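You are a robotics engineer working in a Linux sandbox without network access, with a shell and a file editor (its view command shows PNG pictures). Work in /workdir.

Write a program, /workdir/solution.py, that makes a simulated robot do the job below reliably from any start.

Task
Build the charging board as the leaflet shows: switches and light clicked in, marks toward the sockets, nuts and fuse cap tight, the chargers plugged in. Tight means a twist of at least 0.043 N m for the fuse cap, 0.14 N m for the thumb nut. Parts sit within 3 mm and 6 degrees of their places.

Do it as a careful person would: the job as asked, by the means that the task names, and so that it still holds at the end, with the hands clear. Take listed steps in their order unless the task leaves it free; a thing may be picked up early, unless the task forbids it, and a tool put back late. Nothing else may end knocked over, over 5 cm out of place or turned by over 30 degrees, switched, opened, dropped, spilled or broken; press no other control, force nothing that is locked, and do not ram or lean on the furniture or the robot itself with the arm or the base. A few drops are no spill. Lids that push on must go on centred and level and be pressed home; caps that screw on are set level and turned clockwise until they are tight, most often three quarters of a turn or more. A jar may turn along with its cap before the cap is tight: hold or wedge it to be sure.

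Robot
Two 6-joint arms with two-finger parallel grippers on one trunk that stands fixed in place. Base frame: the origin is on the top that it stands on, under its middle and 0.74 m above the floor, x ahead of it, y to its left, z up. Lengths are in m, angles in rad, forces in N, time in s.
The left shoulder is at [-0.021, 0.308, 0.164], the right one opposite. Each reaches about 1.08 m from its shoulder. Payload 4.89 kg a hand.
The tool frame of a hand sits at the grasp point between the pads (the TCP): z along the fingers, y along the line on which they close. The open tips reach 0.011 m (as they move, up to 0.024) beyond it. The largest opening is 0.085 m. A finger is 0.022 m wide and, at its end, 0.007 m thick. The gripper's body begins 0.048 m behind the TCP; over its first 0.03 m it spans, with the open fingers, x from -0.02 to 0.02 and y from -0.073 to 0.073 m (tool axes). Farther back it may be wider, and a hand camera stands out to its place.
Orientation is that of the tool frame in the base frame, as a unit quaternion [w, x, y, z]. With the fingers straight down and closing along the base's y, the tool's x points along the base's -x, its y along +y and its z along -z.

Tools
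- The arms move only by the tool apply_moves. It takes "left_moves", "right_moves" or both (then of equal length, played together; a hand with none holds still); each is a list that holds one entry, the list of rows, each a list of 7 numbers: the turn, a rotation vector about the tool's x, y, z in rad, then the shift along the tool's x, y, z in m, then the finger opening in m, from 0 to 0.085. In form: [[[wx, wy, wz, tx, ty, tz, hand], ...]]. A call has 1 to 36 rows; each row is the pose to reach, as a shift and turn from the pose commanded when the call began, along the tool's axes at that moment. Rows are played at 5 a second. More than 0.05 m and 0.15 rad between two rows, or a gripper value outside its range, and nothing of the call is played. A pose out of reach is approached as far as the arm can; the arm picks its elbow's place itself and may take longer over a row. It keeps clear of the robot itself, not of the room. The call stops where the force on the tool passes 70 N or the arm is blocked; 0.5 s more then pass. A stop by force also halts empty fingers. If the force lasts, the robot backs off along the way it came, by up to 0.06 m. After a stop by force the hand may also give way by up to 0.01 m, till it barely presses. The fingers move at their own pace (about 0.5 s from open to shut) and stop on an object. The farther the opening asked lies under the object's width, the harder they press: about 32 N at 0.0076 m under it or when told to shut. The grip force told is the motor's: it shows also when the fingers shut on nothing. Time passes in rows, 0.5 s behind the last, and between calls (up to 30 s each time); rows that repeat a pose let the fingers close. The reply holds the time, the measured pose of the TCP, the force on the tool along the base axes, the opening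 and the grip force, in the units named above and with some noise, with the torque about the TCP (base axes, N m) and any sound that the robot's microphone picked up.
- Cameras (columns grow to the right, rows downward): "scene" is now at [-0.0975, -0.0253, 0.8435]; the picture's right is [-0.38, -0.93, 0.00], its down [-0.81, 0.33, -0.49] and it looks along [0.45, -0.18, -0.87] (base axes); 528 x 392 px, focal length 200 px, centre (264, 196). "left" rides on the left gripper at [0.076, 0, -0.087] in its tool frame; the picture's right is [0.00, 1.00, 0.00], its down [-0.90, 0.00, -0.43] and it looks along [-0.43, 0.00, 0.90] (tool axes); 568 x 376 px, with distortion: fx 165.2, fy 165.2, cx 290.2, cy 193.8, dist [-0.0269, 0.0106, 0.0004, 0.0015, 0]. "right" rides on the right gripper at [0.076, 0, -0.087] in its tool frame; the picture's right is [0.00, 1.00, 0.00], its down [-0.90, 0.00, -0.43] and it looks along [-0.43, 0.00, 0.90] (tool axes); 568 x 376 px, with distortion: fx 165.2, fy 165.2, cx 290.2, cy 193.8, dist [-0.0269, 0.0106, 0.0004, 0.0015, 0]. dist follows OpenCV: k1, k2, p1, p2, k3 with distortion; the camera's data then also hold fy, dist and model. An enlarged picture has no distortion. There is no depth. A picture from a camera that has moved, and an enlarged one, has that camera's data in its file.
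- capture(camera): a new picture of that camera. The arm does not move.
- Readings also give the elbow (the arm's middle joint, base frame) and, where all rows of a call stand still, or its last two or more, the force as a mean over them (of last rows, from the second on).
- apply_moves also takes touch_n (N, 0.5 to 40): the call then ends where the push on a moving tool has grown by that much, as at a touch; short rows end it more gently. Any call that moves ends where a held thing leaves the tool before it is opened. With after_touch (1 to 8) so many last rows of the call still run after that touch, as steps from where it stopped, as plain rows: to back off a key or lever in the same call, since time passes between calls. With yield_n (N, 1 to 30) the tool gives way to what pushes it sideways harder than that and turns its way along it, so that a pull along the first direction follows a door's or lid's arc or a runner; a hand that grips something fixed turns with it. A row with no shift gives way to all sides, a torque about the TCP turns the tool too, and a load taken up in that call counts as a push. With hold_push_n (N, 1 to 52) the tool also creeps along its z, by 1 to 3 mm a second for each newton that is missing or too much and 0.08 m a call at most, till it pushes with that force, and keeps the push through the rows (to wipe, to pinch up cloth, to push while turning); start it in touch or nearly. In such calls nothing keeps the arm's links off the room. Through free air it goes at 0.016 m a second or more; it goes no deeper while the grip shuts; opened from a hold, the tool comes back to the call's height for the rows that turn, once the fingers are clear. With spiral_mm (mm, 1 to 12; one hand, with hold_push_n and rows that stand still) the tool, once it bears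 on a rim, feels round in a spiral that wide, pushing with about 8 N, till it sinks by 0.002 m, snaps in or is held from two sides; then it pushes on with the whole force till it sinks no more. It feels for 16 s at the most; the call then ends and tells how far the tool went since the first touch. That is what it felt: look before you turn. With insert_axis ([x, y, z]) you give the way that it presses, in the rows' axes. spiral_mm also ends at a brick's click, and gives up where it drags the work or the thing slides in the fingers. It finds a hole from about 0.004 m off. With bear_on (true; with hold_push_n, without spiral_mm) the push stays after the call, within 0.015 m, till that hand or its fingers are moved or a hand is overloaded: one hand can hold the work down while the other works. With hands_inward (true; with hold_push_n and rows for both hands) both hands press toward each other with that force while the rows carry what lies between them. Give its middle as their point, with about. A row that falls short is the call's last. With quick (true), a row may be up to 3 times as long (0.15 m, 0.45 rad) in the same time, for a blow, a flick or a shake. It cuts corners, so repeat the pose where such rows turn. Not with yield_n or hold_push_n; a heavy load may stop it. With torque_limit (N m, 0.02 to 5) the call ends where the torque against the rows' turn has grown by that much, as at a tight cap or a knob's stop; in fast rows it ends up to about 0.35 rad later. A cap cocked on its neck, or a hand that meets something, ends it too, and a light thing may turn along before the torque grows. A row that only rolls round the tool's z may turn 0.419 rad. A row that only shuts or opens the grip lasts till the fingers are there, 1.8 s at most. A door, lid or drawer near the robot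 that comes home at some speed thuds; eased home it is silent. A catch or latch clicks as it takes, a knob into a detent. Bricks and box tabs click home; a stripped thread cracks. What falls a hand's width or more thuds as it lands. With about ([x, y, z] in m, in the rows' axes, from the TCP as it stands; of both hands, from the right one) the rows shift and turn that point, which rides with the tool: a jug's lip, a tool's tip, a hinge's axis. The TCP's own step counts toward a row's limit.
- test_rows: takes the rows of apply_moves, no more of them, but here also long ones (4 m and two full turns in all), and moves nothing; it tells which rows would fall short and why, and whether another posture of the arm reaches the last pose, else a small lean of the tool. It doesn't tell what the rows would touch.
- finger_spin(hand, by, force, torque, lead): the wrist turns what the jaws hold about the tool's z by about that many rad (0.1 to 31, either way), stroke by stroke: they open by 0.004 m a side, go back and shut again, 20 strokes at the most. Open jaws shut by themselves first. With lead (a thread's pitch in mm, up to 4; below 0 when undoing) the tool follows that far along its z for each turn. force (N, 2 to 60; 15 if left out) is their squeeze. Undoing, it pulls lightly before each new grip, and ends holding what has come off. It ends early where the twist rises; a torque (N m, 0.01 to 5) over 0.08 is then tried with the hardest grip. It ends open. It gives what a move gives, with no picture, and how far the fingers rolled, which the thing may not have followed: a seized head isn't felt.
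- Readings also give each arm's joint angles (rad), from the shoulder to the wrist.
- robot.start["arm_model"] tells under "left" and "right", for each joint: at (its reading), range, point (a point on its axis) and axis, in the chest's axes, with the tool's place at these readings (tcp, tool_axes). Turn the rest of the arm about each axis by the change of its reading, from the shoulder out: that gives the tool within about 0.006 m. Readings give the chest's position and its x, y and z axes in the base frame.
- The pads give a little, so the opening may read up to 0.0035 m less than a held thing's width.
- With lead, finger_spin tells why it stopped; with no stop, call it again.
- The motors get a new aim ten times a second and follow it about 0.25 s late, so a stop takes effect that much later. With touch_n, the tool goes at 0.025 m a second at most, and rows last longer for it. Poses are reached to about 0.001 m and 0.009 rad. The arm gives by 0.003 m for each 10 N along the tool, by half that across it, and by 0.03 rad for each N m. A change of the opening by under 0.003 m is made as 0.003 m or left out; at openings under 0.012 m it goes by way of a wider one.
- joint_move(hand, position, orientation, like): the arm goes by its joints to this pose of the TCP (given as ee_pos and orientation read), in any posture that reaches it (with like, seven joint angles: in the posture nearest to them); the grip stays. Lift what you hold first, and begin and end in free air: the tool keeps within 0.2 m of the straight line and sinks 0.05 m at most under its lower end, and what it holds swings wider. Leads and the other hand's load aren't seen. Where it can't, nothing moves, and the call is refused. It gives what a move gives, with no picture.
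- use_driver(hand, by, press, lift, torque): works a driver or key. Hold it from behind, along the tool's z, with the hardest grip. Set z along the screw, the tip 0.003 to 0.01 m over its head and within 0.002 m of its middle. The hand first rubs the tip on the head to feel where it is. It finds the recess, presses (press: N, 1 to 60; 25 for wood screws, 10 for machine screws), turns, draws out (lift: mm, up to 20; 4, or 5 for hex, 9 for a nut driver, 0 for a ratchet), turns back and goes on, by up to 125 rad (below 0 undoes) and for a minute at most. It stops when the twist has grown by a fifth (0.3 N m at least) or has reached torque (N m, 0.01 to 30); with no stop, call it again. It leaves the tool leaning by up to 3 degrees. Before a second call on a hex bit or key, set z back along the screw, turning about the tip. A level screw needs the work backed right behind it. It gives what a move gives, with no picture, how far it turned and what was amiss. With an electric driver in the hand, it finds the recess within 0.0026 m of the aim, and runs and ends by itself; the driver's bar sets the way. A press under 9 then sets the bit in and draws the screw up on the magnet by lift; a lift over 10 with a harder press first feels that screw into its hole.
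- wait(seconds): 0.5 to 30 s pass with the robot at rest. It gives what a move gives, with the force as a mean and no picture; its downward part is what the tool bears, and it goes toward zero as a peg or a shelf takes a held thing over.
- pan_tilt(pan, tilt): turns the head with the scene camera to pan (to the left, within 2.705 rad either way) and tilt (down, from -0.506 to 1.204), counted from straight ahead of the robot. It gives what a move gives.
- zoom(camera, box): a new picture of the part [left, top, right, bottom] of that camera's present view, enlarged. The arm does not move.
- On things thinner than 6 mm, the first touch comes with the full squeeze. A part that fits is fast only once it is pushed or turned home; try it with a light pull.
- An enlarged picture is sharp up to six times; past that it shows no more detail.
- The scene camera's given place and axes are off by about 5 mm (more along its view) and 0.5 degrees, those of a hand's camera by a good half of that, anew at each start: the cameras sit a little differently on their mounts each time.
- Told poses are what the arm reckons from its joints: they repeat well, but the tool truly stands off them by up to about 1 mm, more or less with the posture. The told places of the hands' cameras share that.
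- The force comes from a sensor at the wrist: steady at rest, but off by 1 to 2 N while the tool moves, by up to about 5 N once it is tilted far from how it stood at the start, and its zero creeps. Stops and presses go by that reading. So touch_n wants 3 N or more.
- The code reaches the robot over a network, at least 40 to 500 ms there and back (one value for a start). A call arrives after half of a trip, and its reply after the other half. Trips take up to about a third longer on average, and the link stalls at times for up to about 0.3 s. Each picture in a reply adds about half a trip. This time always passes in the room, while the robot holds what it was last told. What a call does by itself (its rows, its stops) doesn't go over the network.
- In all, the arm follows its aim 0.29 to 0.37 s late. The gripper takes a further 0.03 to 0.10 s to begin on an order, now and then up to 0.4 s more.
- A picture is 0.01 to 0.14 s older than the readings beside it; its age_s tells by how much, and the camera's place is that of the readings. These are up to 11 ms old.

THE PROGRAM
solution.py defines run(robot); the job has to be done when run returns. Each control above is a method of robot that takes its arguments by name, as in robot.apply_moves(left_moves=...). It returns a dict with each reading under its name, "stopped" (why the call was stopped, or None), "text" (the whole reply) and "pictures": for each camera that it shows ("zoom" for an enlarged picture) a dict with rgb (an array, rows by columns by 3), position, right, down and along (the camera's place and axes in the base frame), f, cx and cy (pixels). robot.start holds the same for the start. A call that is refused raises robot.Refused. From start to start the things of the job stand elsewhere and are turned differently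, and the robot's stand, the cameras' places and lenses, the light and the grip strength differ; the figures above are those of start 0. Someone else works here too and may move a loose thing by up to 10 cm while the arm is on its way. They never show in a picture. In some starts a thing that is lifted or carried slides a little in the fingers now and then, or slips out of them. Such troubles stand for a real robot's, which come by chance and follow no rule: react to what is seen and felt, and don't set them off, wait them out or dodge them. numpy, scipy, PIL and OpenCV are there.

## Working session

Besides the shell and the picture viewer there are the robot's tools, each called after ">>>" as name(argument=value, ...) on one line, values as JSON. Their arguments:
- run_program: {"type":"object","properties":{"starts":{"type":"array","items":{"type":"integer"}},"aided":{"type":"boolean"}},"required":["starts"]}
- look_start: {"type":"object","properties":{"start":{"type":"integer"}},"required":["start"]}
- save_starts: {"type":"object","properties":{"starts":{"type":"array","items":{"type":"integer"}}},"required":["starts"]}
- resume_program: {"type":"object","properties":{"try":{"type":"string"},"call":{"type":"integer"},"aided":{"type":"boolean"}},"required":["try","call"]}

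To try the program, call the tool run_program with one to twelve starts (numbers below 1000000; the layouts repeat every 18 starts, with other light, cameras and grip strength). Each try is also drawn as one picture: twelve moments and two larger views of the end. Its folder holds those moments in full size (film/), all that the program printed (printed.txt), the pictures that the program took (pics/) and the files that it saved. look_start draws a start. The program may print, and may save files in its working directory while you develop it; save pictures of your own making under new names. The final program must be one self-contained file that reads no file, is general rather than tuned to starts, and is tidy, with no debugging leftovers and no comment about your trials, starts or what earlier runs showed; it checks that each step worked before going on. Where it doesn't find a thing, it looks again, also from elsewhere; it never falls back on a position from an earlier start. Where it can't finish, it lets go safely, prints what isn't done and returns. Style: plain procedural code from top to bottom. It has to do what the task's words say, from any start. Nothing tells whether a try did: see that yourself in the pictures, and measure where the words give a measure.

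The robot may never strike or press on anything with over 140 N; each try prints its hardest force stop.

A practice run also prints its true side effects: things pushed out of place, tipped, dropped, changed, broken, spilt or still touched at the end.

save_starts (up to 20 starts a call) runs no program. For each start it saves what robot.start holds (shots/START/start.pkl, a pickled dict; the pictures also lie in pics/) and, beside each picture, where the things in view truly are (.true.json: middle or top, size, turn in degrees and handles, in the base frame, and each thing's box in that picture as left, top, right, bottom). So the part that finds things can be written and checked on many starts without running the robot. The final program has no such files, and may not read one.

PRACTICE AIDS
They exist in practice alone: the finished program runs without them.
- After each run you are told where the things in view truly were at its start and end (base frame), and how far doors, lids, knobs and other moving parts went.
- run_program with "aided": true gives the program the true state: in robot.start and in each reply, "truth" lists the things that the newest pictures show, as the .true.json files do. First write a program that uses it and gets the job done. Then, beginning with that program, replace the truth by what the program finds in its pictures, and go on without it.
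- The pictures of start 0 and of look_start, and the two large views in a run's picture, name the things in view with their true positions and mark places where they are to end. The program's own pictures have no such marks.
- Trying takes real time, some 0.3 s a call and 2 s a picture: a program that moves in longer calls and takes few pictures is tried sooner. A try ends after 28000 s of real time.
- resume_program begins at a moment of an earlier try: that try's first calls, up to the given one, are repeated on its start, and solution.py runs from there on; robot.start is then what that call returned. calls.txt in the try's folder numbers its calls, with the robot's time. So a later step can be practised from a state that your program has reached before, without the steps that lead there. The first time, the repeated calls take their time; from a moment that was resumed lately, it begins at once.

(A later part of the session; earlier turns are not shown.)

```bash
cd /workdir; cat src/55_finding.py src/60_survey.py
```

```text
# ---------------------------------------------------------------- finding things by their colours

def tones(rgb, grey):
    """Lightness, warmth and greenness of colours, counted from the table's grey."""
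    r, g, b = np.moveaxis(np.log((np.asarray(rgb, np.float32) + 12) / (np.asarray(grey, np.float32) + 12)), -1, 0)
    return np.stack([(r + g + b) / 3, (r - b) / 2, g - (r + b) / 2], axis=-1)


def pixels_at(image, pixels, outside=0):
    pixels = pixels.astype(np.float32)
    return cv2.remap(image, pixels[..., 0], pixels[..., 1], cv2.INTER_LINEAR, borderValue=outside)


def grid(columns, rows):
    return np.stack(np.meshgrid(columns, rows), axis=-1)


def expected(picture, things, pixels):
    """The colours that these things would give the pixels, and the heights at which they would."""
    eye = view(picture)[:3, 3]
    share, colours = cast(things, eye, unproject(picture, pixels.reshape(-1, 2)))
    return colours.reshape(pixels.shape[:-1]), eye[2] * (1 - np.minimum(share, 1)).reshape(pixels.shape[:-1])


def even_out(picture):
    """Give a picture its tones, freed of the light's strength and colour."""
    height, width = picture["rgb"].shape[:2]
    pixels = grid(np.arange(4, width, 8), np.arange(4, height, 8))
    colours = expected(picture, state["things"], pixels)[0]
    greys = np.log((pixels_at(cv2.blur(picture["rgb"].astype(np.float32), (5, 5)), pixels) + 12) / (PALETTE[colours] + 12))
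    usable = (pixels_at(picture["robot"], pixels) > 8.9) & (inside_table(unproject(picture, pixels)) > 0)
    trust = usable * np.select([colours == GREY, colours == WHITE, colours == BROWN], [1, 0.1, 0.03]) + 1e-6
    x, y = np.moveaxis(pixels / width - 0.5, -1, 0)
    terms = np.stack([1 + 0 * x, x, y, x * x, x * y, y * y], axis=-1)
    field = np.median(greys[trust >= np.sort(trust, axis=None)[-150]], axis=0)
    for tolerance in (0.3, 0.2, 0.15):
        weighted = terms * (trust / (1 + np.sum(((greys - field) / tolerance) ** 2, axis=2)) ** 3)[..., None]
        stiffness = np.diag([0, 1, 1, 1, 1, 1]) * (0.001 * weighted[..., 0].sum() + 0.2)
        field = terms @ np.linalg.solve(np.tensordot(weighted, terms, ((0, 1), (0, 1))) + stiffness, np.tensordot(weighted, greys, ((0, 1), (0, 1))))
    picture["tones"] = tones(picture["rgb"], cv2.resize(np.exp(field) * (PALETTE[GREY] + 12) - 12, (width, height)))


def likeness(seen, close):
    """How well tones answer to each colour of the palette, from 0 down to -4.

    Close to the hand, its shade may darken them more, and black may glint.
    """
    hues, light = tones(PALETTE, PALETTE[GREY])[:, 1:], seen[..., :1]
    darkest, lightest = DARKEST - 0.3 * close, LIGHTEST + 0.4 * close * (np.arange(len(PALETTE)) == BLACK)
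    off = (seen[..., None, 1:] - hues) / (0.03 + 0.25 * np.abs(hues) + 0.03 * np.clip(-light, 0, 2)[..., None])
    return -np.minimum(np.maximum(darkest - light, 0) / 0.28 + (np.maximum(light - lightest, 0) / 0.17) ** 2
                       + np.sum(off ** 2, axis=-1) / 2, 4)


def gains(picture, pixels, step, things, height):
    """At each of these pixels, step apart: how much better each colour would explain it than the things do.

    Also the height at which the things show there, which is infinite where the robot hides the view.
    What is sought is at most of this height.
    """
    if "tones" not in picture:
        even_out(picture)
    fits = likeness(pixels_at(cv2.blur(picture["tones"], (int(step) | 1,) * 2), pixels), picture["camera"] != "scene")
    colours, heights = expected(picture, things, pixels)
    gain = fits - np.take_along_axis(fits, colours[..., None], axis=2)
    gain *= np.where((colours != GREY)[..., None] & (gain > 0), 0.4, 1)
    over_table = np.maximum(inside_table(unproject(picture, pixels)), inside_table(unproject(picture, pixels, height))) > -0.01
    heights[pixels_at(picture["robot"], pixels) < 8.9] = np.inf
    return (np.where(over_table[..., None], gain, -0.5) * (heights < height + 0.02)[..., None]).astype(np.float32), heights


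def grain(image, faint):
    """The direction of an image's edges, as vectors of twice the angle; about one long where the step is over faint."""
    gx, gy = (cv2.Sobel(image, cv2.CV_32F, *order) / 8 for order in ((1, 0), (0, 1)))
    field = np.stack([np.sum(gx * gx - gy * gy, axis=2), np.sum(2 * gx * gy, axis=2)], axis=-1)
    return field / (np.linalg.norm(field, axis=2, keepdims=True) + faint ** 2)


def sharp_edges(picture, pixels, step):
    """The grain of the picture at these pixels, step apart, without the soft edges of shadows."""
    if "grain" not in picture:
        root = picture["root"]
        picture["grain"] = grain(root, 0.2) * np.linalg.norm(grain(root - cv2.GaussianBlur(root, (0, 0), 2), 0.15), axis=2, keepdims=True)
    field = pixels_at(cv2.blur(picture["grain"], (int(2 * step) | 1,) * 2), pixels) * max(step, 1.5) * 0.8
    return np.float32(field / np.maximum(np.linalg.norm(field, axis=2, keepdims=True), 1))


def slid_to(picture, thing, pixel):
    """The thing slid on its level till its middle shows at the pixel."""
    middle = middle_of(thing)
    return dict(thing, T=shift(*unproject(picture, pixel, middle[2]) - middle) @ thing["T"])


def odds(thing):
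    """How likely it is for a thing to rest as it does."""
    kind, up, raised_up = thing["kind"], thing["T"][2, :3], outline(thing)[:, 2].min() > 0.005
    if up[2] > 0.5:
        return (1 if raised_up else 0.4) if kind in CHARGERS else (0.6 if raised_up else 1)
    if up[2] < -0.5:
        return 1 if kind == "fuse cap" and kind in state["astray"] else 0.3
    return (1 if kind in LYING and (kind in ROUND or up[0] > 0.5) else 0.7) * (0.6 if raised_up else 1)


def locate(picture, pixel, guesses, span, others, cells=14):
    """The guesses, each slid to where it explains the picture best within span of the pixel; the best comes first.

    A guess's score grows with its gain, its area and the edges that it meets; its fill is the mean gain,
    and seen the share of it that is in view.
    """
    guesses = [slid_to(picture, guess, pixel) for guess in guesses]
    scale = picture["f"] / np.linalg.norm(middle_of(guesses[0]) - view(picture)[:3, 3])
    extents = [np.abs(project(picture, outline(guess)) - pixel).max() for guess in guesses]
    step = max(max(extents) / cells, 1.0)
    play_ = int(span * scale / step + 0.5)
    steps = np.arange(-cells - play_, cells + play_ + 1) * step
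    pixels = pixel + grid(steps, steps)
    top = max(outline(guess)[:, 2].max() for guess in guesses)
    gain, fronts = gains(picture, pixels, step, others, top)
    seen = fronts < top + 0.02
    edges = sharp_edges(picture, pixels, step) * seen[..., None]
    merit = gain + np.float32(0.3) * ((picture["camera"] != "scene") & (fronts > 0.02) & (fronts < top - 0.006))[..., None]
    results = []
    for guess, extent in zip(guesses, extents):
        spare = max(cells - int(extent / step) - 1, 0)
        wide, narrow = (slice(k, len(steps) - k) for k in (spare, spare + play_))
        colours, heights = expected(picture, [guess], pixels[narrow, narrow])
        scores = np.zeros((2 * play_ + 1,) * 2, np.float32)
        for colour in set(np.unique(colours)) - {GREY}:
            scores += cv2.matchTemplate(merit[wide, wide, colour], np.float32(colours == colour), cv2.TM_CCORR)
        due = grain(np.sqrt(PALETTE[colours]), 0.5)
        met = cv2.matchTemplate(edges[wide, wide], due, cv2.TM_CCORR)
        owed = cv2.matchTemplate(np.float32(seen[wide, wide]), np.linalg.norm(due, axis=2), cv2.TM_CCORR)
        sharpness = np.maximum(met, 1) ** 2 / (owed + 5)
        row, column = np.unravel_index((np.maximum(scores, 0) * sharpness).argmax(), scores.shape)
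        window = np.s_[spare + row:spare + row + len(colours), spare + column:spare + column + len(colours)]
        shown = (colours != GREY) & (heights > fronts[window] - 0.004)
        total = np.take_along_axis(gain[window], colours[..., None], axis=2)[shown].sum()
        results.append(dict(slid_to(picture, guess, pixel + (np.array([column, row]) - play_) * step),
                            score=max(total + 0.3 * shown.sum(), 0) * sharpness[row, column] * (step / scale) ** 3 * odds(guess),
                            fill=total / max(shown.sum(), 1), seen=shown.sum() / max(np.sum(colours != GREY), 1)))
    return sorted(results, key=lambda result: -result["score"])


def rested(kind, T, top=0.0):
    """The pose T lowered or raised till the thing rests at the height top."""
    return raised(T, top + FEET * (kind == "base") - carry(T, MODELS[kind]["hull"])[:, 2].min())


def guesses_for(kind, top=0.0):
    """The ways in which such a thing may rest on a top of this height."""
    lies = [np.eye(4), spin(EY, PI), spin(EY, -PI / 2), spin(EX, PI / 2), spin(EY, PI / 2), spin(EX, -PI / 2)]
    lies = lies[:(0 if top else 1) if kind in FURNITURE else 3 if kind in ROUND else 6 if kind in CHARGERS else 4]
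    lies = [rested(kind, T, top) for T in (lies[2:] if kind == "fuse" else lies)]
    if kind in CHARGERS:
        lies[0] = shift(0, 0, top) if top == RACK_TOP else rested(kind, spin(EX, 0.2), top)
    yaws = np.linspace(0, 2 * PI, 48 if kind in LARGE else 16, endpoint=False)
    return [{"kind": kind, "T": spin(EZ, yaw) @ T} for T in lies for yaw in (yaws[:1] if kind in ROUND and abs(T[2, 2]) > 0.9 else yaws)]


def askew_guesses(kind):
    """The ways in which such a thing may have come to lean or lie on others."""
    guesses = []
    for guess, top in product(guesses_for(kind), (0, 0.02, 0.04)):
        leans = np.outer((-0.3, 0.3), guess["T"][:3, 0]) if kind == "cover" else drum(0, 0, (900, 0))[::3]
        guesses += [dict(guess, T=rested(kind, pose(rotation=turn(lean)) @ guess["T"], top), askew=True) for lean in (0 * EZ, *leans)]
    return guesses


def possible(guesses, others):
    """Those of the guesses that have room and rest on something; a small part that lies askew may have sunk into a pocket."""
    bases, rest = (boxes_of([o for o in others if (o["kind"] == "base") == wanted]) for wanted in (True, False))
    kept = np.zeros(len(guesses), bool)
    for kind in {guess["kind"] for guess in guesses}:
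        chosen = [k for k, guess in enumerate(guesses) if guess["kind"] == kind]
        balls = placed(np.array([guesses[k]["T"] for k in chosen]), load_balls(kind, np.eye(4)))
        askew = np.array([bool(guesses[k].get("askew")) for k in chosen])
        gaps = np.array([box_gaps(balls, bases), box_gaps(balls, rest + MAST), (balls[..., 2] - balls[..., 3]).min(1)])
        gaps[0] += 0.01 * (askew & (gaps[0] < -0.005) & (gaps[2] > 0.012) & (kind != "cover"))
        kept[chosen] = (kind == "leaflet" and gaps[:2].min(0) > -0.008) | (np.abs(gaps.min(0)) < 0.008 + 0.004 * askew)
    taken = np.reshape([middle_of(o) for o in others], (-1, 3))
    return [guess for guess, keep in zip(guesses, kept)
            if keep and inside_table(middle_of(guess)) > 0.01 and np.all(np.linalg.norm(taken - middle_of(guess), axis=1) > 0.009)]


def refine(picture, guess, others):
    """A guess turned in small steps till it explains the picture best; one that lies askew is tipped and raised too."""
    size, span = np.ptp(MODELS[guess["kind"]]["hull"], axis=0), 0.15 * MODELS[guess["kind"]]["radius"]
    if guess.get("askew"):
        swings = np.minimum(0.2, 0.02 / np.sqrt(size @ size - size ** 2))
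        rounds = [np.array(list(product((0, -share, share), repeat=4))) * (0.008, *swings) for share in (1, 1, 0.5)]
    else:
        rounds = [np.outer(np.linspace(-0.2, 0.2, 7), (0, *guess["T"][2, :3]))]
    for steps in rounds:
        near = [dict(guess, T=raised(guess["T"], step[0]) @ pose(rotation=turn(step[1:]))) for step in steps]
        near = locate(picture, project(picture, middle_of(guess)), near, span, others, 20)
        guess = (possible(near, others) + near)[0]
    return guess


def twins(thing):
    """The poses in which a thing would show about the same outline."""
    kind, T = thing["kind"], thing["T"]
    if kind in ROUND:
        turns = [np.eye(4), spin(EY, PI)]
    else:
        quarters = (0,) if kind in ("leaflet", "rack", "stand") else (0, 2) if kind in LARGE + ("small switch",) else range(4)
        turns = [spin(EZ, k * PI / 2) for k in quarters]
    about, lowest = pose(MODELS[kind]["boxes"][0][0][:3, 3] if kind in CHARGERS else MODELS[kind]["middle"]), outline(thing)[:, 2].min()
    lowest -= FEET * (kind == "base")
    poses = [T @ about @ change for change in turns]
    if kind in ("base", "cover"):
        poses = [P @ shift(x, 0, 0) for P in poses for x in (0, -0.06, 0.06)]
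    if kind in CHARGERS and abs(T[2, 2]) < 0.5 and not thing.get("askew"):
        poses = [nudged(P, (0, 0, 0, 0, 0, k * PI / 2)) for P in poses for k in range(4)]
    return [rested(kind, P @ inverse(about), lowest) for P in poses]


def pin_down(picture, guesses, error, others):
    """Fit each guess to the picture's edges, and give the one that the picture bears out best.

    The camera's distance is not known well, so things may seem to lie a little higher or lower than they do.
    """
    results = []
    for guess in guesses:
        trial, give = dict(guess), 0.01 * (guess["kind"] in LARGE) if picture["camera"] == "scene" else 0.001
        if guess.get("askew"):
            fit([picture], [(trial, np.diag([0.01, 0.01, 0.01, 0.2, 0.2, 0.2]))], 2 * error, others)
            guess = trial
        fit([picture], [(trial, np.diag([0.01, 0.01, give, 0, 0, 0.2]))], error, others)
        level = dict(trial, T=raised(trial["T"], guess["T"][2, 3] - trial["T"][2, 3]))
        results.append(dict(locate(picture, project(picture, middle_of(trial)), [level], 0, others, 30)[0], support=support(picture, trial, others)))
    return max(results, key=lambda result: result["score"] * (result["support"] ** 3 + 0.001))


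def best_match(picture, pixel, guesses, span, others, likely):
    """What lies at the pixel, and how, if it is one of the guesses or one of the likely things as it is; else None.

    Glossy black may look as grey as the table, so what merely confirms an earlier sight may be faint.
    """
    short, askew = {}, guesses[0].get("askew")
    for found in locate(picture, pixel, guesses, span, others):
        on_top = picture["camera"] != "scene" and outline(found)[:, 2].min() > 0.015
        if found["fill"] > (-0.2 if on_top else 0.3) and found["seen"] > (0.6 if askew and found["kind"] != "cover" else 0.25):
            up = found["T"][2, :3] * ((2, 2, 2) if askew else EZ)
            short.setdefault((found["kind"], *np.round(up), round(found["T"][2, 3] / 0.012)), found)
    short = possible(list(short.values()), others)[:6 if askew else 4]
    finer = list(likely) + [refine(picture, found, others) for found in short]
    if not finer:
        return None
    error = 0.08 * MODELS[finer[0]["kind"]]["radius"] + 0.001
    found = pin_down(picture, finer, error, others)
    alike = [locate(picture, project(picture, middle_of(twin)), [twin], 0.005, others, 20)[0]
             for twin in (dict(found, T=T) for T in twins(found))]
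    alike = sorted(alike, key=lambda twin: -twin["score"])[:4]
    if found.get("askew") and found["support"] < 0.9:
        found = pin_down(picture, [found] + [refine(picture, twin, others) for twin in alike], error, others)
    else:
        found = pin_down(picture, [found] + alike, 0.002, others)
    if found["kind"] == "leaflet":
        needed = 0.2 if found["fill"] > 2.2 else 1.0
    elif picture["camera"] == "scene":
        needed = 0.85 + max(0.8 - found["fill"], 0) + refuted(found)
    elif likely and np.linalg.norm(middle_of(found) - middle_of(likely[0])) < 0.004 and MODELS[found["kind"]]["colours"][0] == BLACK:
        needed = 0.85 + 0.1 * (found["fill"] > 0.6)
    else:
        needed = 0.95 + 0.4 * max(0.6 - found["fill"], 0) + bool(found.get("askew")) * (0.05 + 0.15 * (not likely and refuted(found)))
    return found if possible([found], others) and found["support"] > needed - 0.3 * found["seen"] else None


def identify(picture, pixel, kinds, span, others, likely=()):
    """The thing of one of these kinds that lies at the pixel, or None; what has gone astray may lie on others, or askew."""
    guesses = [guess for top, kind in product(tops_at(picture, pixel, span), kinds) for guess in guesses_for(kind, top)
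               if not top or kind in state["astray"] or (top == RACK_TOP and kind in CHARGERS)]
    found = best_match(picture, pixel, guesses, span, others, likely)
    close = np.linalg.norm(unproject(picture, pixel) - view(picture)[:3, 3]) < 0.42
    astray = [kind for kind in kinds if kind in state["astray"] and (kind == "cover" or close)]
    if astray and (not found or found["support"] < 0.85):
        leaning = best_match(picture, pixel, [guess for kind in astray for guess in askew_guesses(kind)], span, others, ())
        if leaning and (not found or leaning["support"] > found["support"] + 0.1):
            return leaning
    return found


def refuted(thing):
    """Whether a close look has shown that no such thing is at this place."""
    return any(gone["kind"] == thing["kind"] and np.linalg.norm((middle_of(gone) - middle_of(thing))[:2]) < 0.015 for gone in state["gone"])


def of_kind(kind):
    return [thing for thing in state["things"] if thing["kind"] == kind]


def missing(kind):
    return len(of_kind(kind)) < COUNTS[kind]


def forget(thing):
    state["things"] = [o for o in all_but(thing) if o.get("on") is not thing]


def discover(picture, kinds, tries):
    """Explain what is new in the picture by such things of these kinds as are missing."""
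    size = max(MODELS[kind]["radius"] for kind in kinds)
    step = max(size / 16 * picture["f"] / view(picture)[2, 3], 2)
    pixels = grid(*(np.arange(0, n, step) for n in picture["rgb"].shape[1::-1]))
    fresh = np.ones(pixels.shape[:2], np.uint8)
    gain = None
    while tries:
        sought = [kind for kind in kinds if missing(kind)]
        if not sought:
            return
        if gain is None:
            gain = gains(picture, pixels, step, state["things"], max(MODELS[kind]["hull"][:, 2].max() for kind in kinds))[0]
        colours = [colour for kind in sought for colour in MODELS[kind]["colours"][:1 if kind in LARGE else None]]
        news = cv2.GaussianBlur(gain[..., colours].max(2, initial=0), (0, 0), 5 if kinds[0] in LARGE else 2) * fresh
        row, column = np.unravel_index(news.argmax(), news.shape)
        if news.max() < 0.5:
            return
        found = identify(picture, pixels[row, column], sought, 0.7 * size, state["things"])
        if found:
            state["things"].append(found)
            gain = None
        else:
            patches = cv2.connectedComponents(np.uint8(news > 0.6 * news.max()))[1]
            fresh[cv2.dilate(np.uint8(patches == patches[row, column]), np.ones((7, 7))) > 0] = 0
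            tries -= 1


def tops_at(picture, pixel, span):
    """The heights of the tops on which something may rest that shows within span of this pixel."""
    covered = any("on" in cover for cover in of_kind("cover"))
    tops = [0.0]
    on_board = [("base", top) for top in ((BASE_TOP + COVER_TOP,) if covered else (BASE_TOP, FACE_TOP))]
    for kind, top in on_board + [("rack", RACK_TOP), ("cover", COVER_TOP), ("stand", STAND_TOP)]:
        for thing in of_kind(kind):
            point = carry(inverse(thing["T"]), unproject(picture, pixel, top + 0.015))
            if "on" not in thing and np.all(np.abs(point[:2]) < MODELS[kind]["hull"][:, :2].max(0) + span):
                tops.append(top)
    return tops


# ---------------------------------------------------------------- the table, seen from above

def find_table(picture):
    """Note the outline of the grey top that the robot stands on, and the wall where there is one."""
    ground = np.stack(np.meshgrid(np.arange(-0.8, 1.4, 0.005), np.arange(-1.3, 1.3, 0.005), 0.0), axis=-1)[:, :, 0]
    pixels = project(picture, ground)
    seen = pixels_at(picture["robot"], pixels) > 8.9
    colours = pixels_at(cv2.GaussianBlur(picture["rgb"].astype(np.float32), (0, 0), 1.2), pixels)
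    near = seen & (np.linalg.norm(ground, axis=2) < 0.25)
    light, warmth, green = np.moveaxis(tones(colours, np.median(colours[near], axis=0)), -1, 0)
    even = cv2.morphologyEx(light, cv2.MORPH_GRADIENT, np.ones((5, 5))) < 0.15
    grey = even & seen & (np.abs(warmth) < 0.05) & (np.abs(green) < 0.04) & (np.abs(light) < 0.6)
    grey = cv2.morphologyEx(grey.astype(np.uint8), cv2.MORPH_OPEN, np.ones((7, 7)))
    _, patches, sizes, _ = cv2.connectedComponentsWithStats(grey)
    top = ground[(grey > 0) & (sizes[patches, cv2.CC_STAT_AREA] > 400)]
    wall = ground[even & seen & (green > 0.09) & (np.linalg.norm(ground, axis=2) < 1.4)]
    if len(wall) > 2000:
        angles, distances = np.radians(np.arange(0, 360, 0.5)), np.arange(0, 1.5, 0.004)
        wrong = [np.searchsorted(np.sort(wall[::5] @ n), distances) - np.searchsorted(np.sort(top[::5] @ n), distances)
                 for n in np.stack([np.cos(angles), np.sin(angles), 0 * angles], axis=1)]
        i, j = np.unravel_index(cv2.GaussianBlur(np.array(wrong, float), (0, 0), 2).argmin(), np.shape(wrong))
        state["room"] = [(spin(EZ, angles[i]) @ shift(distances[j] + 0.5, 0, 0), np.array([0.5, 3, 3]), 0.0)]
        top = top[top @ turn(EZ * angles[i])[:, 0] < distances[j]]
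    middle, size, angle = cv2.minAreaRect(top[:, :2].astype(np.float32))
    state["table"] = (shift(*middle, 0) @ spin(EZ, np.radians(angle)), np.array(size) / 2)


def inside_table(points):
    """How far each point lies inside that part of the table which the arms reach."""
    frame, half = state["table"]
    return np.minimum(np.min(half - np.abs(carry(inverse(frame), points)[..., :2]), axis=-1),
                      0.95 - np.hypot(points[..., 0] - FOOT[0], np.abs(points[..., 1]) + FOOT[1]))


def table_spots(step, margin):
    """Points all over the table."""
    spots = np.stack(np.meshgrid(np.arange(-0.3, 1.1, step), np.arange(-1.2, 1.2, step), 0.0), axis=-1).reshape(-1, 3)
    return spots[inside_table(spots) > margin]


def clear_view(eye):
    """Move the arms to where they hide least of the table from the scene camera."""
    spots = table_spots(0.04, 0.02)
    ways = (spots - eye) / np.linalg.norm(spots - eye, axis=1, keepdims=True)
    worth = np.exp(-np.sum((spots - spots.mean(0)) ** 2, axis=1) / 0.3)
    for hand in HANDS:
        choices = perches(hand)
        balls = link_balls(whole_arm(hand, choices)) - (*eye, 0)
        hidden = np.sum(balls[..., :3] ** 2, axis=2)[..., None] - (balls[..., :3] @ ways.T) ** 2 < (balls[..., 3:] + 0.01) ** 2
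        costs = hidden.any(1) @ worth + 0.15 * effort(choices, posture(hand)) ** 2
        perch(hand, choices[np.argsort(costs)])


def overview(times=3):
    """The whole table in one fine picture, pieced together from enlarged views of the scene camera."""
    middle = table_spots(0.05, 0).mean(0) - state["eye"]["scene"]
    call("pan_tilt", pan=float(np.arctan2(middle[1], middle[0])), tilt=1.2)
    clear_view(state["eye"]["scene"])
    raw = call("capture", camera="scene")["pictures"]["scene"]
    wide = prepare("scene", raw)
    find_table(wide)
    size = np.array(raw["rgb"].shape[1::-1])
    spots = table_spots(0.02, 0)
    pixels = np.clip(project(wide, np.vstack([spots, spots + 0.05 * EZ])), 0, size)
    coarse = cv2.resize(raw["rgb"], None, fx=times, fy=times, interpolation=cv2.INTER_CUBIC).astype(np.float32)
    fine, tile = coarse.copy(), size // times
    for top in np.arange(pixels[:, 1].min(), pixels[:, 1].max(), tile[1] - 2):
        band = pixels[(pixels[:, 1] >= top) & (pixels[:, 1] <= top + tile[1]), 0]
        for left in np.arange(band.min(), band.max(), tile[0] - 2):
            corner = np.minimum((left, top), size - tile).astype(int)
            part = call("zoom", camera="scene", box=[*corner.tolist(), *(corner + tile).tolist()])["pictures"]["zoom"]
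            scale = times * raw["f"] / part["f"]
            warp = np.array([[scale, 0, times * raw["cx"] - scale * part["cx"]], [0, scale, times * raw["cy"] - scale * part["cy"]]])
            warp[:, 2] += (scale - 1) / 2
            patch_ = cv2.warpAffine(np.dstack([part["rgb"], np.ones(part["rgb"].shape[:2])]).astype(np.float32), warp, tuple(size * times))
            covered = patch_[..., 3] > 0.999
            fine[covered] = patch_[covered, :3] * np.median((coarse[covered] + 1) / (patch_[covered, :3] + 1), axis=0)
    return prepare("scene", dict(raw, rgb=fine, f=times * raw["f"], cx=times * raw["cx"], cy=times * raw["cy"]))


def find_missing(picture, tries):
    """Add what a wide picture shows of the things that are not known yet."""
    for kind in LARGE:
        picture.pop("tones", None)
        discover(picture, [kind], 3)
    picture.pop("tones", None)
    discover(picture, [kind for kind in COUNTS if kind not in LARGE + ("fuse",)], tries)
    for stand in of_kind("stand")[:not of_kind("fuse")]:
        fuse = {"kind": "fuse", "T": raised(stand["T"], 0.004), "on": stand}
        if not refuted(fuse) if picture["camera"] == "scene" else support(picture, fuse, state["things"]) > 0.7:
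            state["things"].append(fuse)
    discover(picture, ["fuse"], 4)


def update_from(picture):
    """Bring the list of things up to date with the picture of the whole table."""
    for base in of_kind("base"):
        relocate(picture, base)
    for thing in list(state["things"]):
        if "on" not in thing and thing["kind"] not in ("leaflet", "base") and in_view(picture, thing) > 0.5:
            trial = dict(thing)
            fit([picture], [(trial, flat())], 0.003, all_but(thing))
            if support(picture, trial, all_but(thing)) < 0.5:
                forget(thing)
    find_missing(picture, 14)


def hidden(points):
    """Which of these points the last overview did not show."""
    return pixels_at(state["overview"]["robot"], project(state["overview"], points)[None])[0] < 8.9


def survey():
    """Look over the whole table with the scene camera; while something is missing, hidden spots count as taken."""
    state["overview"] = overview()
    update_from(state["overview"])
    state["cruise"] = CRUISE if of_kind("leaflet") else 0.3
    spots = table_spots(0.04, 0.07)
    state["taken"] = list(spots[hidden(spots)]) if len(state["things"]) < sum(COUNTS.values()) else []


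def begin(robot):
    state.update(robot=robot, reply={}, tool={}, eye={}, mount={}, things=[], held={}, room=[], cruise=0.3, adjusted=[], busy=None,
                 barred={hand: [] for hand in HANDS}, lost=[], astray=set(), gone=[], taken=[])
    note_reply(robot.start)
    for camera, raw in robot.start["pictures"].items():
        state["mount"][camera] = np.eye(4)
        state["eye"][camera] = raw["position"] if camera == "scene" else inverse(tool(camera)) @ told_view(raw)
    state["opening"] = {hand: gap(hand) for hand in HANDS}
    find_table(prepare("scene", robot.start["pictures"]["scene"]))
```

```bash
cd /workdir; cat src/65_looking.py src/70_planning.py
```

```text
# ---------------------------------------------------------------- looking closely

DOWN = spin(EY, PI)


def board():
    return of_kind("base")[0]


def pointing(point, distance, leans):
    """Tool poses that point down at a place from this distance, leaning by these angles."""
    turns = np.arange(12) * PI / 6
    return np.array([pose(point) @ spin(EZ, a) @ spin(EY, lean) @ DOWN @ spin(EZ, b) @ shift(0, 0, -distance)
                     for lean in leans for a in turns for b in (turns[::3] if lean else [0])])


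def sees(hand, tools, point):
    """For each pose of a hand, whether its camera sees a point past the mast."""
    eyes = (tools @ state["eye"][hand])[:, None, :3, 3]
    rays = eyes + (point - eyes) * np.linspace(0, 0.8, 24)[:, None]
    return box_gaps(np.pad(rays, ((0, 0), (0, 0), (0, 1))), MAST) > 0.003


def viewpoints(hand, point, distance, leans):
    """Those of them at which a hand can stand freely and see the place, and their postures."""
    tools = pointing(point, distance, leans)
    tools = tools[sees(hand, tools, point)]
    gaps = transit_slack(hand, postures(hand, tools), hand_balls(WIDEST), boxes_of(state["things"]), stump(other(hand)))
    return tools[gaps > 0.001], postures(hand, tools[gaps > 0.001])


def reconcile(pictures, top):
    """Shift the board, and the camera on its mount, till the pictures agree on where the board is."""
    camera, terms, offsets = pictures[0]["camera"], [np.diag([0.01, 0.01, 0.3, 0.3, 0.3])], [np.zeros(5)]
    for picture in pictures:
        T = view(picture)
        ray = middle_of(top) - T[:3, 3]
        terms.append(np.hstack([np.eye(2), np.outer(ray[:2] / ray[2], T[2, :3]) - T[:2, :3]]))
        offsets.append((scan(picture, top, flat(0.04, 0.03), 0.003, parts_on(top)) - top["T"])[:2, 3])
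    change = np.linalg.lstsq(np.vstack(terms), np.concatenate(offsets), rcond=None)[0]
    place(top, shift(*change[:2], 0) @ top["T"])
    state["mount"][camera] = state["mount"][camera] @ pose(change[2:])
    for error in (0.012, 0.008, 0.004):
        fit(pictures, [(top, flat())], error, state["things"], mount=0.003)


def adjust_camera(hand):
    """Find how a hand's camera truly sits on its mount, from several views of the board."""
    top, pictures, taken = board(), [], []
    for x, lean in ((-0.12, 0.0), (0.12, 0.45), (0.0, 0.45), (-0.12, 0.45)):
        tools, stances = viewpoints(hand, carry(top["T"], (x, 0, 0.02)), 0.16, (lean, 0.6))
        if len(tools):
            novelty = [min([apart(T, before)[1] for before in taken] + [1.6]) for T in tools]
            taken.append(tools[np.argmin(effort(stances, posture(hand)) - 3 * np.array(novelty) - 3 * (-tools[:, 2, 2] > 0.85))])
            travel(hand, taken[-1])
            pictures.append(take(hand, outline(top, 0.02)))
    if len(pictures) < 2:
        raise RuntimeError(f"the {hand} hand cannot look at the board")
    before = top["T"]
    reconcile(pictures, top)
    if min(support(picture, top, state["things"]) for picture in pictures) < 0.7:
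        place(top, before)
        state["mount"][hand] = np.eye(4)
        raise RuntimeError("the views of the board do not agree")
    state["adjusted"].append(hand)
    if len(state["adjusted"]) == 1 and apart(top["T"], before)[0] < 0.025:
        adjust_scene(top["T"] @ inverse(before))


def adjust_scene(change):
    """Set the scene camera right, and all that it showed, now that the base has been shifted to its true place."""
    picture, base = state["overview"], board()
    state["mount"]["scene"] = inverse(picture["told"]) @ change @ view(picture)
    rest = [thing for thing in all_but(base) if "on" not in thing]
    for thing in rest:
        place(thing, change @ thing["T"])
    fit([picture], [(base, flat(0, 0))] + [(thing, flat()) for thing in rest if thing["kind"] != "leaflet"], 0.003, state["things"], mount=0.003)


def wide_view(hand):
    return take(hand, carry(tool(hand) @ state["eye"][hand], [(-1, -1, 0.1), (1, 1, 0.1)]))


def follow_up(picture, thing, error):
    """Fit a large thing to a picture, from error off, unless that fails; gives the share of its edges that are borne out."""
    before = thing["T"]
    fit([picture], [(thing, flat())], error, state["things"])
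    borne_out = support(picture, thing, state["things"])
    if borne_out < 0.5:
        place(thing, before)
    return borne_out


def relocate(picture, thing):
    """Find a large thing in a wide picture, where it was or where it has been moved to; tells whether it is there.

    The board looks much the same one column further along, so that is tried too.
    """
    results = [(follow_up(picture, thing, 0.004), thing["T"])]
    if results[0][0] < 0.85:
        far = scan(picture, thing, flat(0.11, 0.4), 0.004, state["things"])
        for x in COLUMNS[:3]:
            place(thing, far @ shift(x * MM, 0, 0))
            results.append((follow_up(picture, thing, 0.006), thing["T"]))
    borne_out, T = max(results, key=lambda result: result[0])
    place(thing, T if borne_out > 0.6 else results[0][1])
    return borne_out > 0.6


def keep_track(hand, picture, thing):
    """Fit a large thing to a close picture; where that leaves doubt, a wide one shows if it has been moved. Tells whether it is found."""
    borne_out = follow_up(picture, thing, 0.004)
    if borne_out > 0.72:
        return True
    before = thing["T"]
    found = relocate(wide_view(hand), thing)
    if follow_up(picture, thing, 0.002) < borne_out + 0.02 and borne_out > 0.5:
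        place(thing, before)
    return found or borne_out > 0.5


def inspect(hand, thing):
    """Look at a loose thing from where the hand is, and note how it truly lies; gives the picture, or None if it is not there."""
    picture = take(hand, outline(thing, 0.04))
    others = all_but(thing, *parts_on(thing))
    for neighbour in others:
        if "on" not in neighbour and neighbour["kind"] != "leaflet" and in_view(picture, neighbour) > 0.4:
            before = neighbour["T"]
            fit([picture], [(neighbour, flat(0.003, 0.03))], 0.003, state["things"])
            if support(picture, neighbour, state["things"]) < 0.75:
                place(neighbour, before)
    likely = [thing, dict(thing, T=scan(picture, thing, flat(0.012, 0.15), 0.002, others))]
    found = identify(picture, project(picture, middle_of(thing)), [thing["kind"]], 0.02, others, likely)
    if found:
        place(thing, found["T"])
        thing["askew"] = found.get("askew")
    return found and picture


def loose(kind):
    """The known things of a kind that are not on the board."""
    return [thing for thing in of_kind(kind) if thing.get("on", thing)["kind"] != "base" or kind == "base"]


def best_view(point, distance, unlike=()):
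    """The hand that is best placed to look at a place, and its pose for that, which is to differ from the poses unlike."""
    views = [(effort(stance, posture(hand)) + 5 * T[2, 2] + 10 * (hand not in state["adjusted"])
              - 5 * min([apart(T, before)[1] for before in unlike] + [1.5]), hand, T)
             for hand in HANDS for T, stance in zip(*viewpoints(hand, point, distance, (0, 0.5)))]
    if not views:
        raise RuntimeError("no hand gets a view of the place")
    return min(views, key=lambda choice: choice[0])[1:]


def go_over(point, unlike=()):
    """Bring a hand's camera over a place on the table; gives the hand."""
    hand, goal = best_view(point * (1, 1, 0), 0.16, unlike)
    if of_kind("base") and hand not in state["adjusted"]:
        attempt(adjust_camera, hand)
    state["opening"][hand] = WIDEST
    travel(hand, goal)
    return hand


def look_round(point):
    """Note what is new round a place."""
    find_missing(wide_view(go_over(point)), 6)


def comb(hand, kind, point):
    """Look in an enlarged picture for a missing part near a point; on the board it stands out too little for a wide one."""
    picture = take(hand, point + 0.11 * np.array([EX, -EX, EY, -EY]))
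    found = identify(picture, project(picture, point), [kind], 0.065, state["things"])
    state["things"] += [found] if found else []


def retrace(thing):
    """Look for a thing where it was lost, from several sides; and, if it was lost there, all over the board."""
    kind, point, taken = thing["kind"], middle_of(thing) * (1, 1, 0) + 0.03 * EZ, []
    points = [point] * (3 if thing.get("fell") else 1)
    for base in of_kind("base") if thing.get("fell") else ():
        if np.all(np.abs(carry(inverse(base["T"]), point)[:2]) < (0.25, 0.14)):
            points += list(carry(base["T"], [(x, 0, 0.05) for x in (-0.11, 0, 0.11)]))
    for point in points:
        if missing(kind):
            hand = go_over(point, taken[-2:])
            taken.append(tool(hand))
            if kind in BODY:
                comb(hand, kind, point)
            find_missing(wide_view(hand), 6)


def lose(thing):
    """Strike a thing off the list, and keep in mind where to look for it."""
    state["lost"].append(thing)
    if thing["kind"] in FITS:
        state["astray"].add(thing["kind"])
    forget(thing)


def search(kind):
    """Look for all that was lost where it was lost; and if no loose thing of this kind is known, over the whole table,
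    then closely from place to place. Tells whether one is known."""
    while state["lost"]:
        attempt(retrace, state["lost"].pop())
    for _ in range(2):
        if not loose(kind):
            attempt(survey)
    if not loose(kind) and "overview" in state:
        spots = table_spots(0.16, 0.05)
        middle = np.mean([thing["T"][:3, 3] for thing in state["things"]] or spots, axis=0)
        for point in spots[np.argsort(np.linalg.norm(spots - middle, axis=1) - 0.25 * hidden(spots))][:24]:
            if not loose(kind):
                attempt(look_round, point)
    return bool(loose(kind))


# ---------------------------------------------------------------- choosing grips
# A move tells the hand, the grip (the thing's pose in the tool frame), the width pinched, the opening before that,
# the tool's pose for picking, and the pose (relative to the carrier, if any) in which the thing is to end.

# What the fingers pinch to shift a thing (mm): its widths along x and y, and from where to where along its z.
BODY = {"socket": (50, 50, 1, 18), "main switch": (34, 38, 1, 29), "small switch": (22, 38, 1, 29),
        "pilot light": (13.7, 13.7, 1, 31), "thumb nut": (22, 22, 7, 17), "fuse": (5.5, 5.5, 0, 25),
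        "fuse cap": (24, 24, 1, 17), "white charger": (42, 44, 4, 30), "black charger": (42, 44, 4, 30)}
# What they pinch to fit it: the widths along x and y, and where the finger tips may end, the best place first.
HEAD = {"socket": (44.1, 44.1, [(0, 0, 20.5)]), "main switch": (34, 38, [(0, 0, 21)]), "small switch": (22, 38, [(0, 0, 21)]),
        "pilot light": (0, 13.7, [(0, 0, 22)]), "cover": (0, 12, [(0, -4.5, 10.6), (25, -4.5, 10.6)]),
        "thumb nut": (0, 22, [(0, 0, 10.5)]), "fuse": (0, 5.5, [(0, 0, 12)]), "fuse cap": (0, 24, [(0, 0, 7)]),
        **dict.fromkeys(CHARGERS, (42, 44, [(0, 0, 12), (0, 0, 18)]))}
# What is screwed on: its pitch (mm), how far the hand follows it each turn (mm), and the twist (N m) that it gets.
THREADS = {"thumb nut": (1.0, 0.5, 0.2), "fuse cap": (2.0, 2.0, 0.07)}
RELEASE = 0.005
FINGER_ROOM = 0.002


def grip_on(across, toward, tip, width):
    """The grip whose fingers close along across, point toward, and end at tip, all in the thing's frame."""
    return inverse(pose(tip - toward * tip_reach(width), np.column_stack([np.cross(across, toward), across, toward])))


def same_poses(kind, T):
    """The poses in which a thing cannot be told from how it is.

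    A round one that stands is counted from the board's axes; one that lies gets a level y axis.
    """
    if kind not in ROUND:
        return [T]
    if abs(T[2, 2]) > 0.7:
        x, y, _ = board()["T"][:3, 0] @ T[:3, :3]
        return [T @ spin(EZ, np.arctan2(y, x) + k * PI / 6) for k in range(12)]
    return [T @ spin(EZ, np.arctan2(T[2, 1], T[2, 0]))]


def hand_room(hand, tools, opening, boxes, wary=0.006):
    """The slack of the hand at each of these poses, and on its way straight down to them."""
    tools, gaps = np.array(tools), np.ones(len(tools))
    for height in (0, 0.04, 0.09):
        left = gaps > 0
        stances = postures(hand, raised(tools[left], height))
        gaps[left] = np.minimum(gaps[left], slack(hand, stances, hand_balls(opening), boxes, stump(other(hand)), FINGER_ROOM, wary))
    return gaps


def discomfort(gaps):
    """What it costs to have only so much slack."""
    return 1000 * np.maximum(0.003 - gaps, 0)


def picks(thing, hand, grip, width, T):
    """The ways in which a hand can take a thing with this grip, and see it on its way down."""
    tools = np.array([start @ inverse(grip) for start in T])
    boxes = boxes_of(state["things"] if "real" not in thing else all_but(thing["real"]))
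    for play_, penalty in ((0.016, 0), (0.009, 2)):
        gaps = hand_room(hand, tools, width + play_, boxes, 0.0) * sees(hand, raised(tools, 0.055), middle_of(thing))
        if gaps.max() > 0:
            return [{"hand": hand, "grip": grip, "width": width, "opening": width + play_, "pick": pick,
                     "cost": penalty + discomfort(room) + 0.7 * effort(posture(hand), stance) + 3 * (hand != state["busy"])}
                    for pick, stance, room in zip(tools, postures(hand, tools), gaps) if room > 0]
    return []


def seatings(kind, seat, leans, shallower=0.0):
    """The hands, grips and seats with which such a thing can be fitted from above, the fingers leaning by one of these angles."""
    *widths, tips = HEAD[kind]
    seats, boxes = inverse(board()["T"]) @ same_poses(kind, board()["T"] @ seat), boxes_of(all_but(*loose(kind)))
    results = []
    for hand, lean in product(HANDS, leans):
        for across, width in zip((EX, EY, -EX, -EY), MM * np.array(widths * 2)):
            for tip in tips if width and (kind not in ROUND or across[1] > 0) else ():
                grip = grip_on(across, turn(across * lean) @ -EZ, MM * np.array(tip) + (0.01 * abs(lean) + shallower) * EZ, width)
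                tools = board()["T"] @ seats @ inverse(grip)
                gaps = hand_room(hand, tools, width + RELEASE, boxes)
                if gaps.max() > 0:
                    results.append((hand, grip, width, seats[gaps > 0], postures(hand, tools[gaps > 0]), discomfort(gaps[gaps > 0])))
                    break
    return results


def final_move(thing, ways):
    """The best move that takes a thing from where it stands to its seat, or None."""
    moves = []
    for hand, grip, width, seats, stances, costs in ways if thing["T"][2, 2] > (0.65 if thing.get("askew") else 0.95) else ():
        for move in picks(thing, hand, grip, width, same_poses(thing["kind"], thing["T"])):
            total = costs + effort(stances, postures(hand, move["pick"])) + 0.5 * np.abs(stances[:, 5]) + 8 * stances[:, 1]
            moves.append(dict(move, final=True, carrier=board(), target=seats[total.argmin()], cost=move["cost"] + total.min()))
    return min(moves, key=lambda move: move["cost"], default=None)


def pinch_point(kind, across, toward, ups, depth):
    """Where the finger tips best end on a thing, and the share of it that they cover.

    The thing rests with each of ups upward, and the fingers keep within depth of its top.
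    Fingers that lean only to get at it keep to their own side of it.
    """
    wide_x, wide_y, low, high = np.array(BODY[kind]) * MM
    side, half = np.cross(across, EZ), 0.0 if kind in ROUND else (wide_y if across[0] else wide_x) / 2 - 0.002
    face = grid(np.linspace(-half, half, 9), np.linspace(low, high, 15)).reshape(-1, 2) @ [side, EZ]
    tips = grid(np.arange(-0.025, 0.0251, MM), np.arange(low - 0.01, high + 0.01, MM)).reshape(-1, 2) @ [side, EZ]
    edge = np.cross(across, toward)
    for up in ups:
        floor = max((MODELS[kind]["points"][0] @ up).min(), (MODELS[kind]["hull"] @ up).max() - depth)
        tips = tips[tips @ up - 0.011 * abs(edge @ up) > floor + FINGER_ROOM + 0.0006]
    if not len(tips):
        return None, 0.0
    offsets = face - tips[:, None]
    covered = (np.abs(offsets @ edge) < 0.0105) & (offsets @ toward < -0.0005) & (offsets @ toward > -0.026)
    centres = covered @ face / np.maximum(covered.sum(1), 1)[:, None]
    wanted = face.mean(0) - 0.025 * (toward - ups[0] * (ups[0] @ toward)) * (ups[0] @ ups[1] > 0.5)
    merit = covered.mean(1) - 5 * np.linalg.norm(centres - wanted, axis=1) - np.abs((centres - tips) @ edge)
    return tips[merit.argmax()], covered[merit.argmax()].mean()


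def resting_places(thing, rest):
    """Free places where a thing can be set down, turned as rest is: the carrier, if any, and the poses relative to it."""
    kind, real = thing["kind"], thing.get("real", thing)
    turned = np.array([spin(EZ, k * PI / 8) @ rest for k in range(16)])
    if kind in CHARGERS and rest[2, 2] > 0.9:
        if not of_kind("rack"):
            return None, np.zeros((0, 4, 4))
        pins = np.vstack(MODELS[kind]["points"][-3:]) @ turned[:, 1, :3].T
        turned[:, 1, 3] = -(pins.max(0) + pins.min(0)) / 2
        carrier, spots = of_kind("rack")[0], np.array([(x, 0, RACK_TOP) for x in np.arange(-0.1, 0.101, 0.02)])
        world, needed = carry(carrier["T"], spots), 0.008
    else:
        turned = np.array([rested(kind, T) for T in turned])
        carrier, spots, needed = None, table_spots(0.04, 0.07), 0.025
        world = spots
    balls = np.column_stack([world + 0.015 * EZ, np.full(len(world), MODELS[kind]["radius"] * 0.85)])
    free = box_gaps(balls[:, None], boxes_of(all_but(real, carrier)) + MAST) > needed
    for point in state["taken"]:
        free &= np.linalg.norm((world - point)[:, :2], axis=1) > 0.05
    return carrier, np.array([pose(spot_) @ T for spot_ in spots[free] for T in turned]).reshape(-1, 4, 4)


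def pinches(kind, up, upright):
    """The grips that shift a thing which has this side up: with each its width, how the thing will then lie, and a cost."""
    for across, width in zip((EX, EY, -EX, -EY), MM * np.array(BODY[kind][:2] * 2)):
        if abs(across @ up) > 0.72 or (kind in ROUND and up[2] > 0.7 and across[1] <= 0):
            continue
        for then in (EZ,) if upright else (EZ, np.cross(across, EZ), np.cross(EZ, across)):
            if then @ up > 0.5:
                styles = [(lean, 1) for lean in (0, 0.5, -0.5, 0.8, -0.8)] + [(0, 0.012), (0, 0.009)]
            else:
                styles = [(lean, 1) for lean in (0, 0.13, -0.13, 0.26, -0.26) if then @ up > -0.5]
            for lean, depth in styles:
                toward = turn(across * lean) @ -(up + then)
                toward -= across * (across @ toward)
                toward /= np.linalg.norm(toward)
                tip, cover = pinch_point(kind, across, toward, (up, then), depth)
                if cover > 0.14:
                    rest = pose(rotation=np.array([np.cross(across, then), across, then]))
                    cost = 2 * abs(lean) + 4 * abs(across @ up) - (30 if kind == "thumb nut" else 6) * cover
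                    yield grip_on(across, toward, tip, width), width, rest, cost


def shifting_moves(thing, goal, upright):
    """Moves that set a thing down elsewhere, if so asked only upright, the best first; one askew may be taken square to its faces."""
    starts, boxes = same_poses(thing["kind"], thing["T"]), boxes_of(all_but(thing.get("real", thing)))
    up, moves = starts[0][2, :3], []
    ups = [up, np.sign(up) * np.eye(3)[np.abs(up).argmax()]] if thing.get("askew") and np.abs(up).max() < 0.98 else [up]
    for (grip, width, rest, cost), hand in product((pinch for up in ups for pinch in pinches(thing["kind"], up, upright)), HANDS):
        for move in sorted(picks(thing, hand, grip, width, starts), key=lambda move: move["cost"])[:1]:
            carrier, targets = resting_places(thing, rest)
            tools = (carrier["T"] if carrier else np.eye(4)) @ targets @ inverse(grip)
            stances = postures(hand, tools)
            to_foot = np.hypot(tools[:, 0, 3] - FOOT[0], np.abs(tools[:, 1, 3]) + FOOT[1])
            to_mast = np.hypot(np.maximum(tools[:, 0, 3], 0), tools[:, 1, 3])
            costs = (move["cost"] + cost + effort(stances, postures(hand, move["pick"]))
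                     + 5 * np.linalg.norm(tools[:, :2, 3] - goal[:2, 3], axis=1) + 60 * np.maximum(0.28 - np.minimum(to_foot, to_mast + 0.08), 0))
            order = np.argsort(costs)
            order = order[arm(hand, stances[order])[2]]
            order = order[spread_out(len(order), 150, 10)]
            moves += [dict(move, final=False, carrier=carrier, target=targets[k], cost=costs[k] + discomfort(room))
                      for k, room in zip(order, hand_room(hand, tools[order], width + 0.012, boxes)) if room > 0]
    return sorted(moves, key=lambda move: move["cost"])


def spread_out(length, count, dense):
    """About so many places in a list of this length, the first ones close together."""
    return np.unique(np.geomspace(dense, length + dense, count, endpoint=False).astype(int) - dense)[:length]


def renewed(move, thing):
    """The same move for a thing that has been seen anew, if it is still free; else None."""
    fresh = picks(thing, move["hand"], move["grip"], move["width"], same_poses(thing["kind"], thing["T"]))
    return dict(move, **min(fresh, key=lambda pick: pick["cost"])) if fresh else None


def end_pose(move):
    return move["carrier"]["T"] @ move["target"] if move["carrier"] else move["target"]


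def plan(thing, seat):
    """The first move of the shortest way to bring a thing to its seat on the board, or None."""
    def first_move(thing_, stops):
        if not stops:
            return final_move(thing_, ways)
        moves = shifting_moves(thing_, board()["T"] @ seat, stops == 1)
        for k in spread_out(len(moves), 30 if stops == 1 else 16, 1):
            if first_move({"kind": kind, "T": end_pose(moves[k]), "real": thing}, stops - 1):
                return moves[k]
        return None

    kind, ways = thing["kind"], []
    for leans in [(0,)] + [(0.15, -0.15), (0.3, -0.3)] * (kind not in THREADS and kind != "cover"):
        if not ways or (kind == "fuse" and "on" in thing):
            ways = seatings(kind, seat, leans)
            move = final_move(thing, ways)
            if move:
                return move
    move = (first_move(thing, 1) or first_move(thing, 2)) if ways and kind in BODY else None
    for shallower in (0.002, 0.004) if thing.get("askew") and kind not in THREADS else ():
        move = move or final_move(thing, seatings(kind, seat, (0, 0.2, -0.2), shallower))
    return move
```

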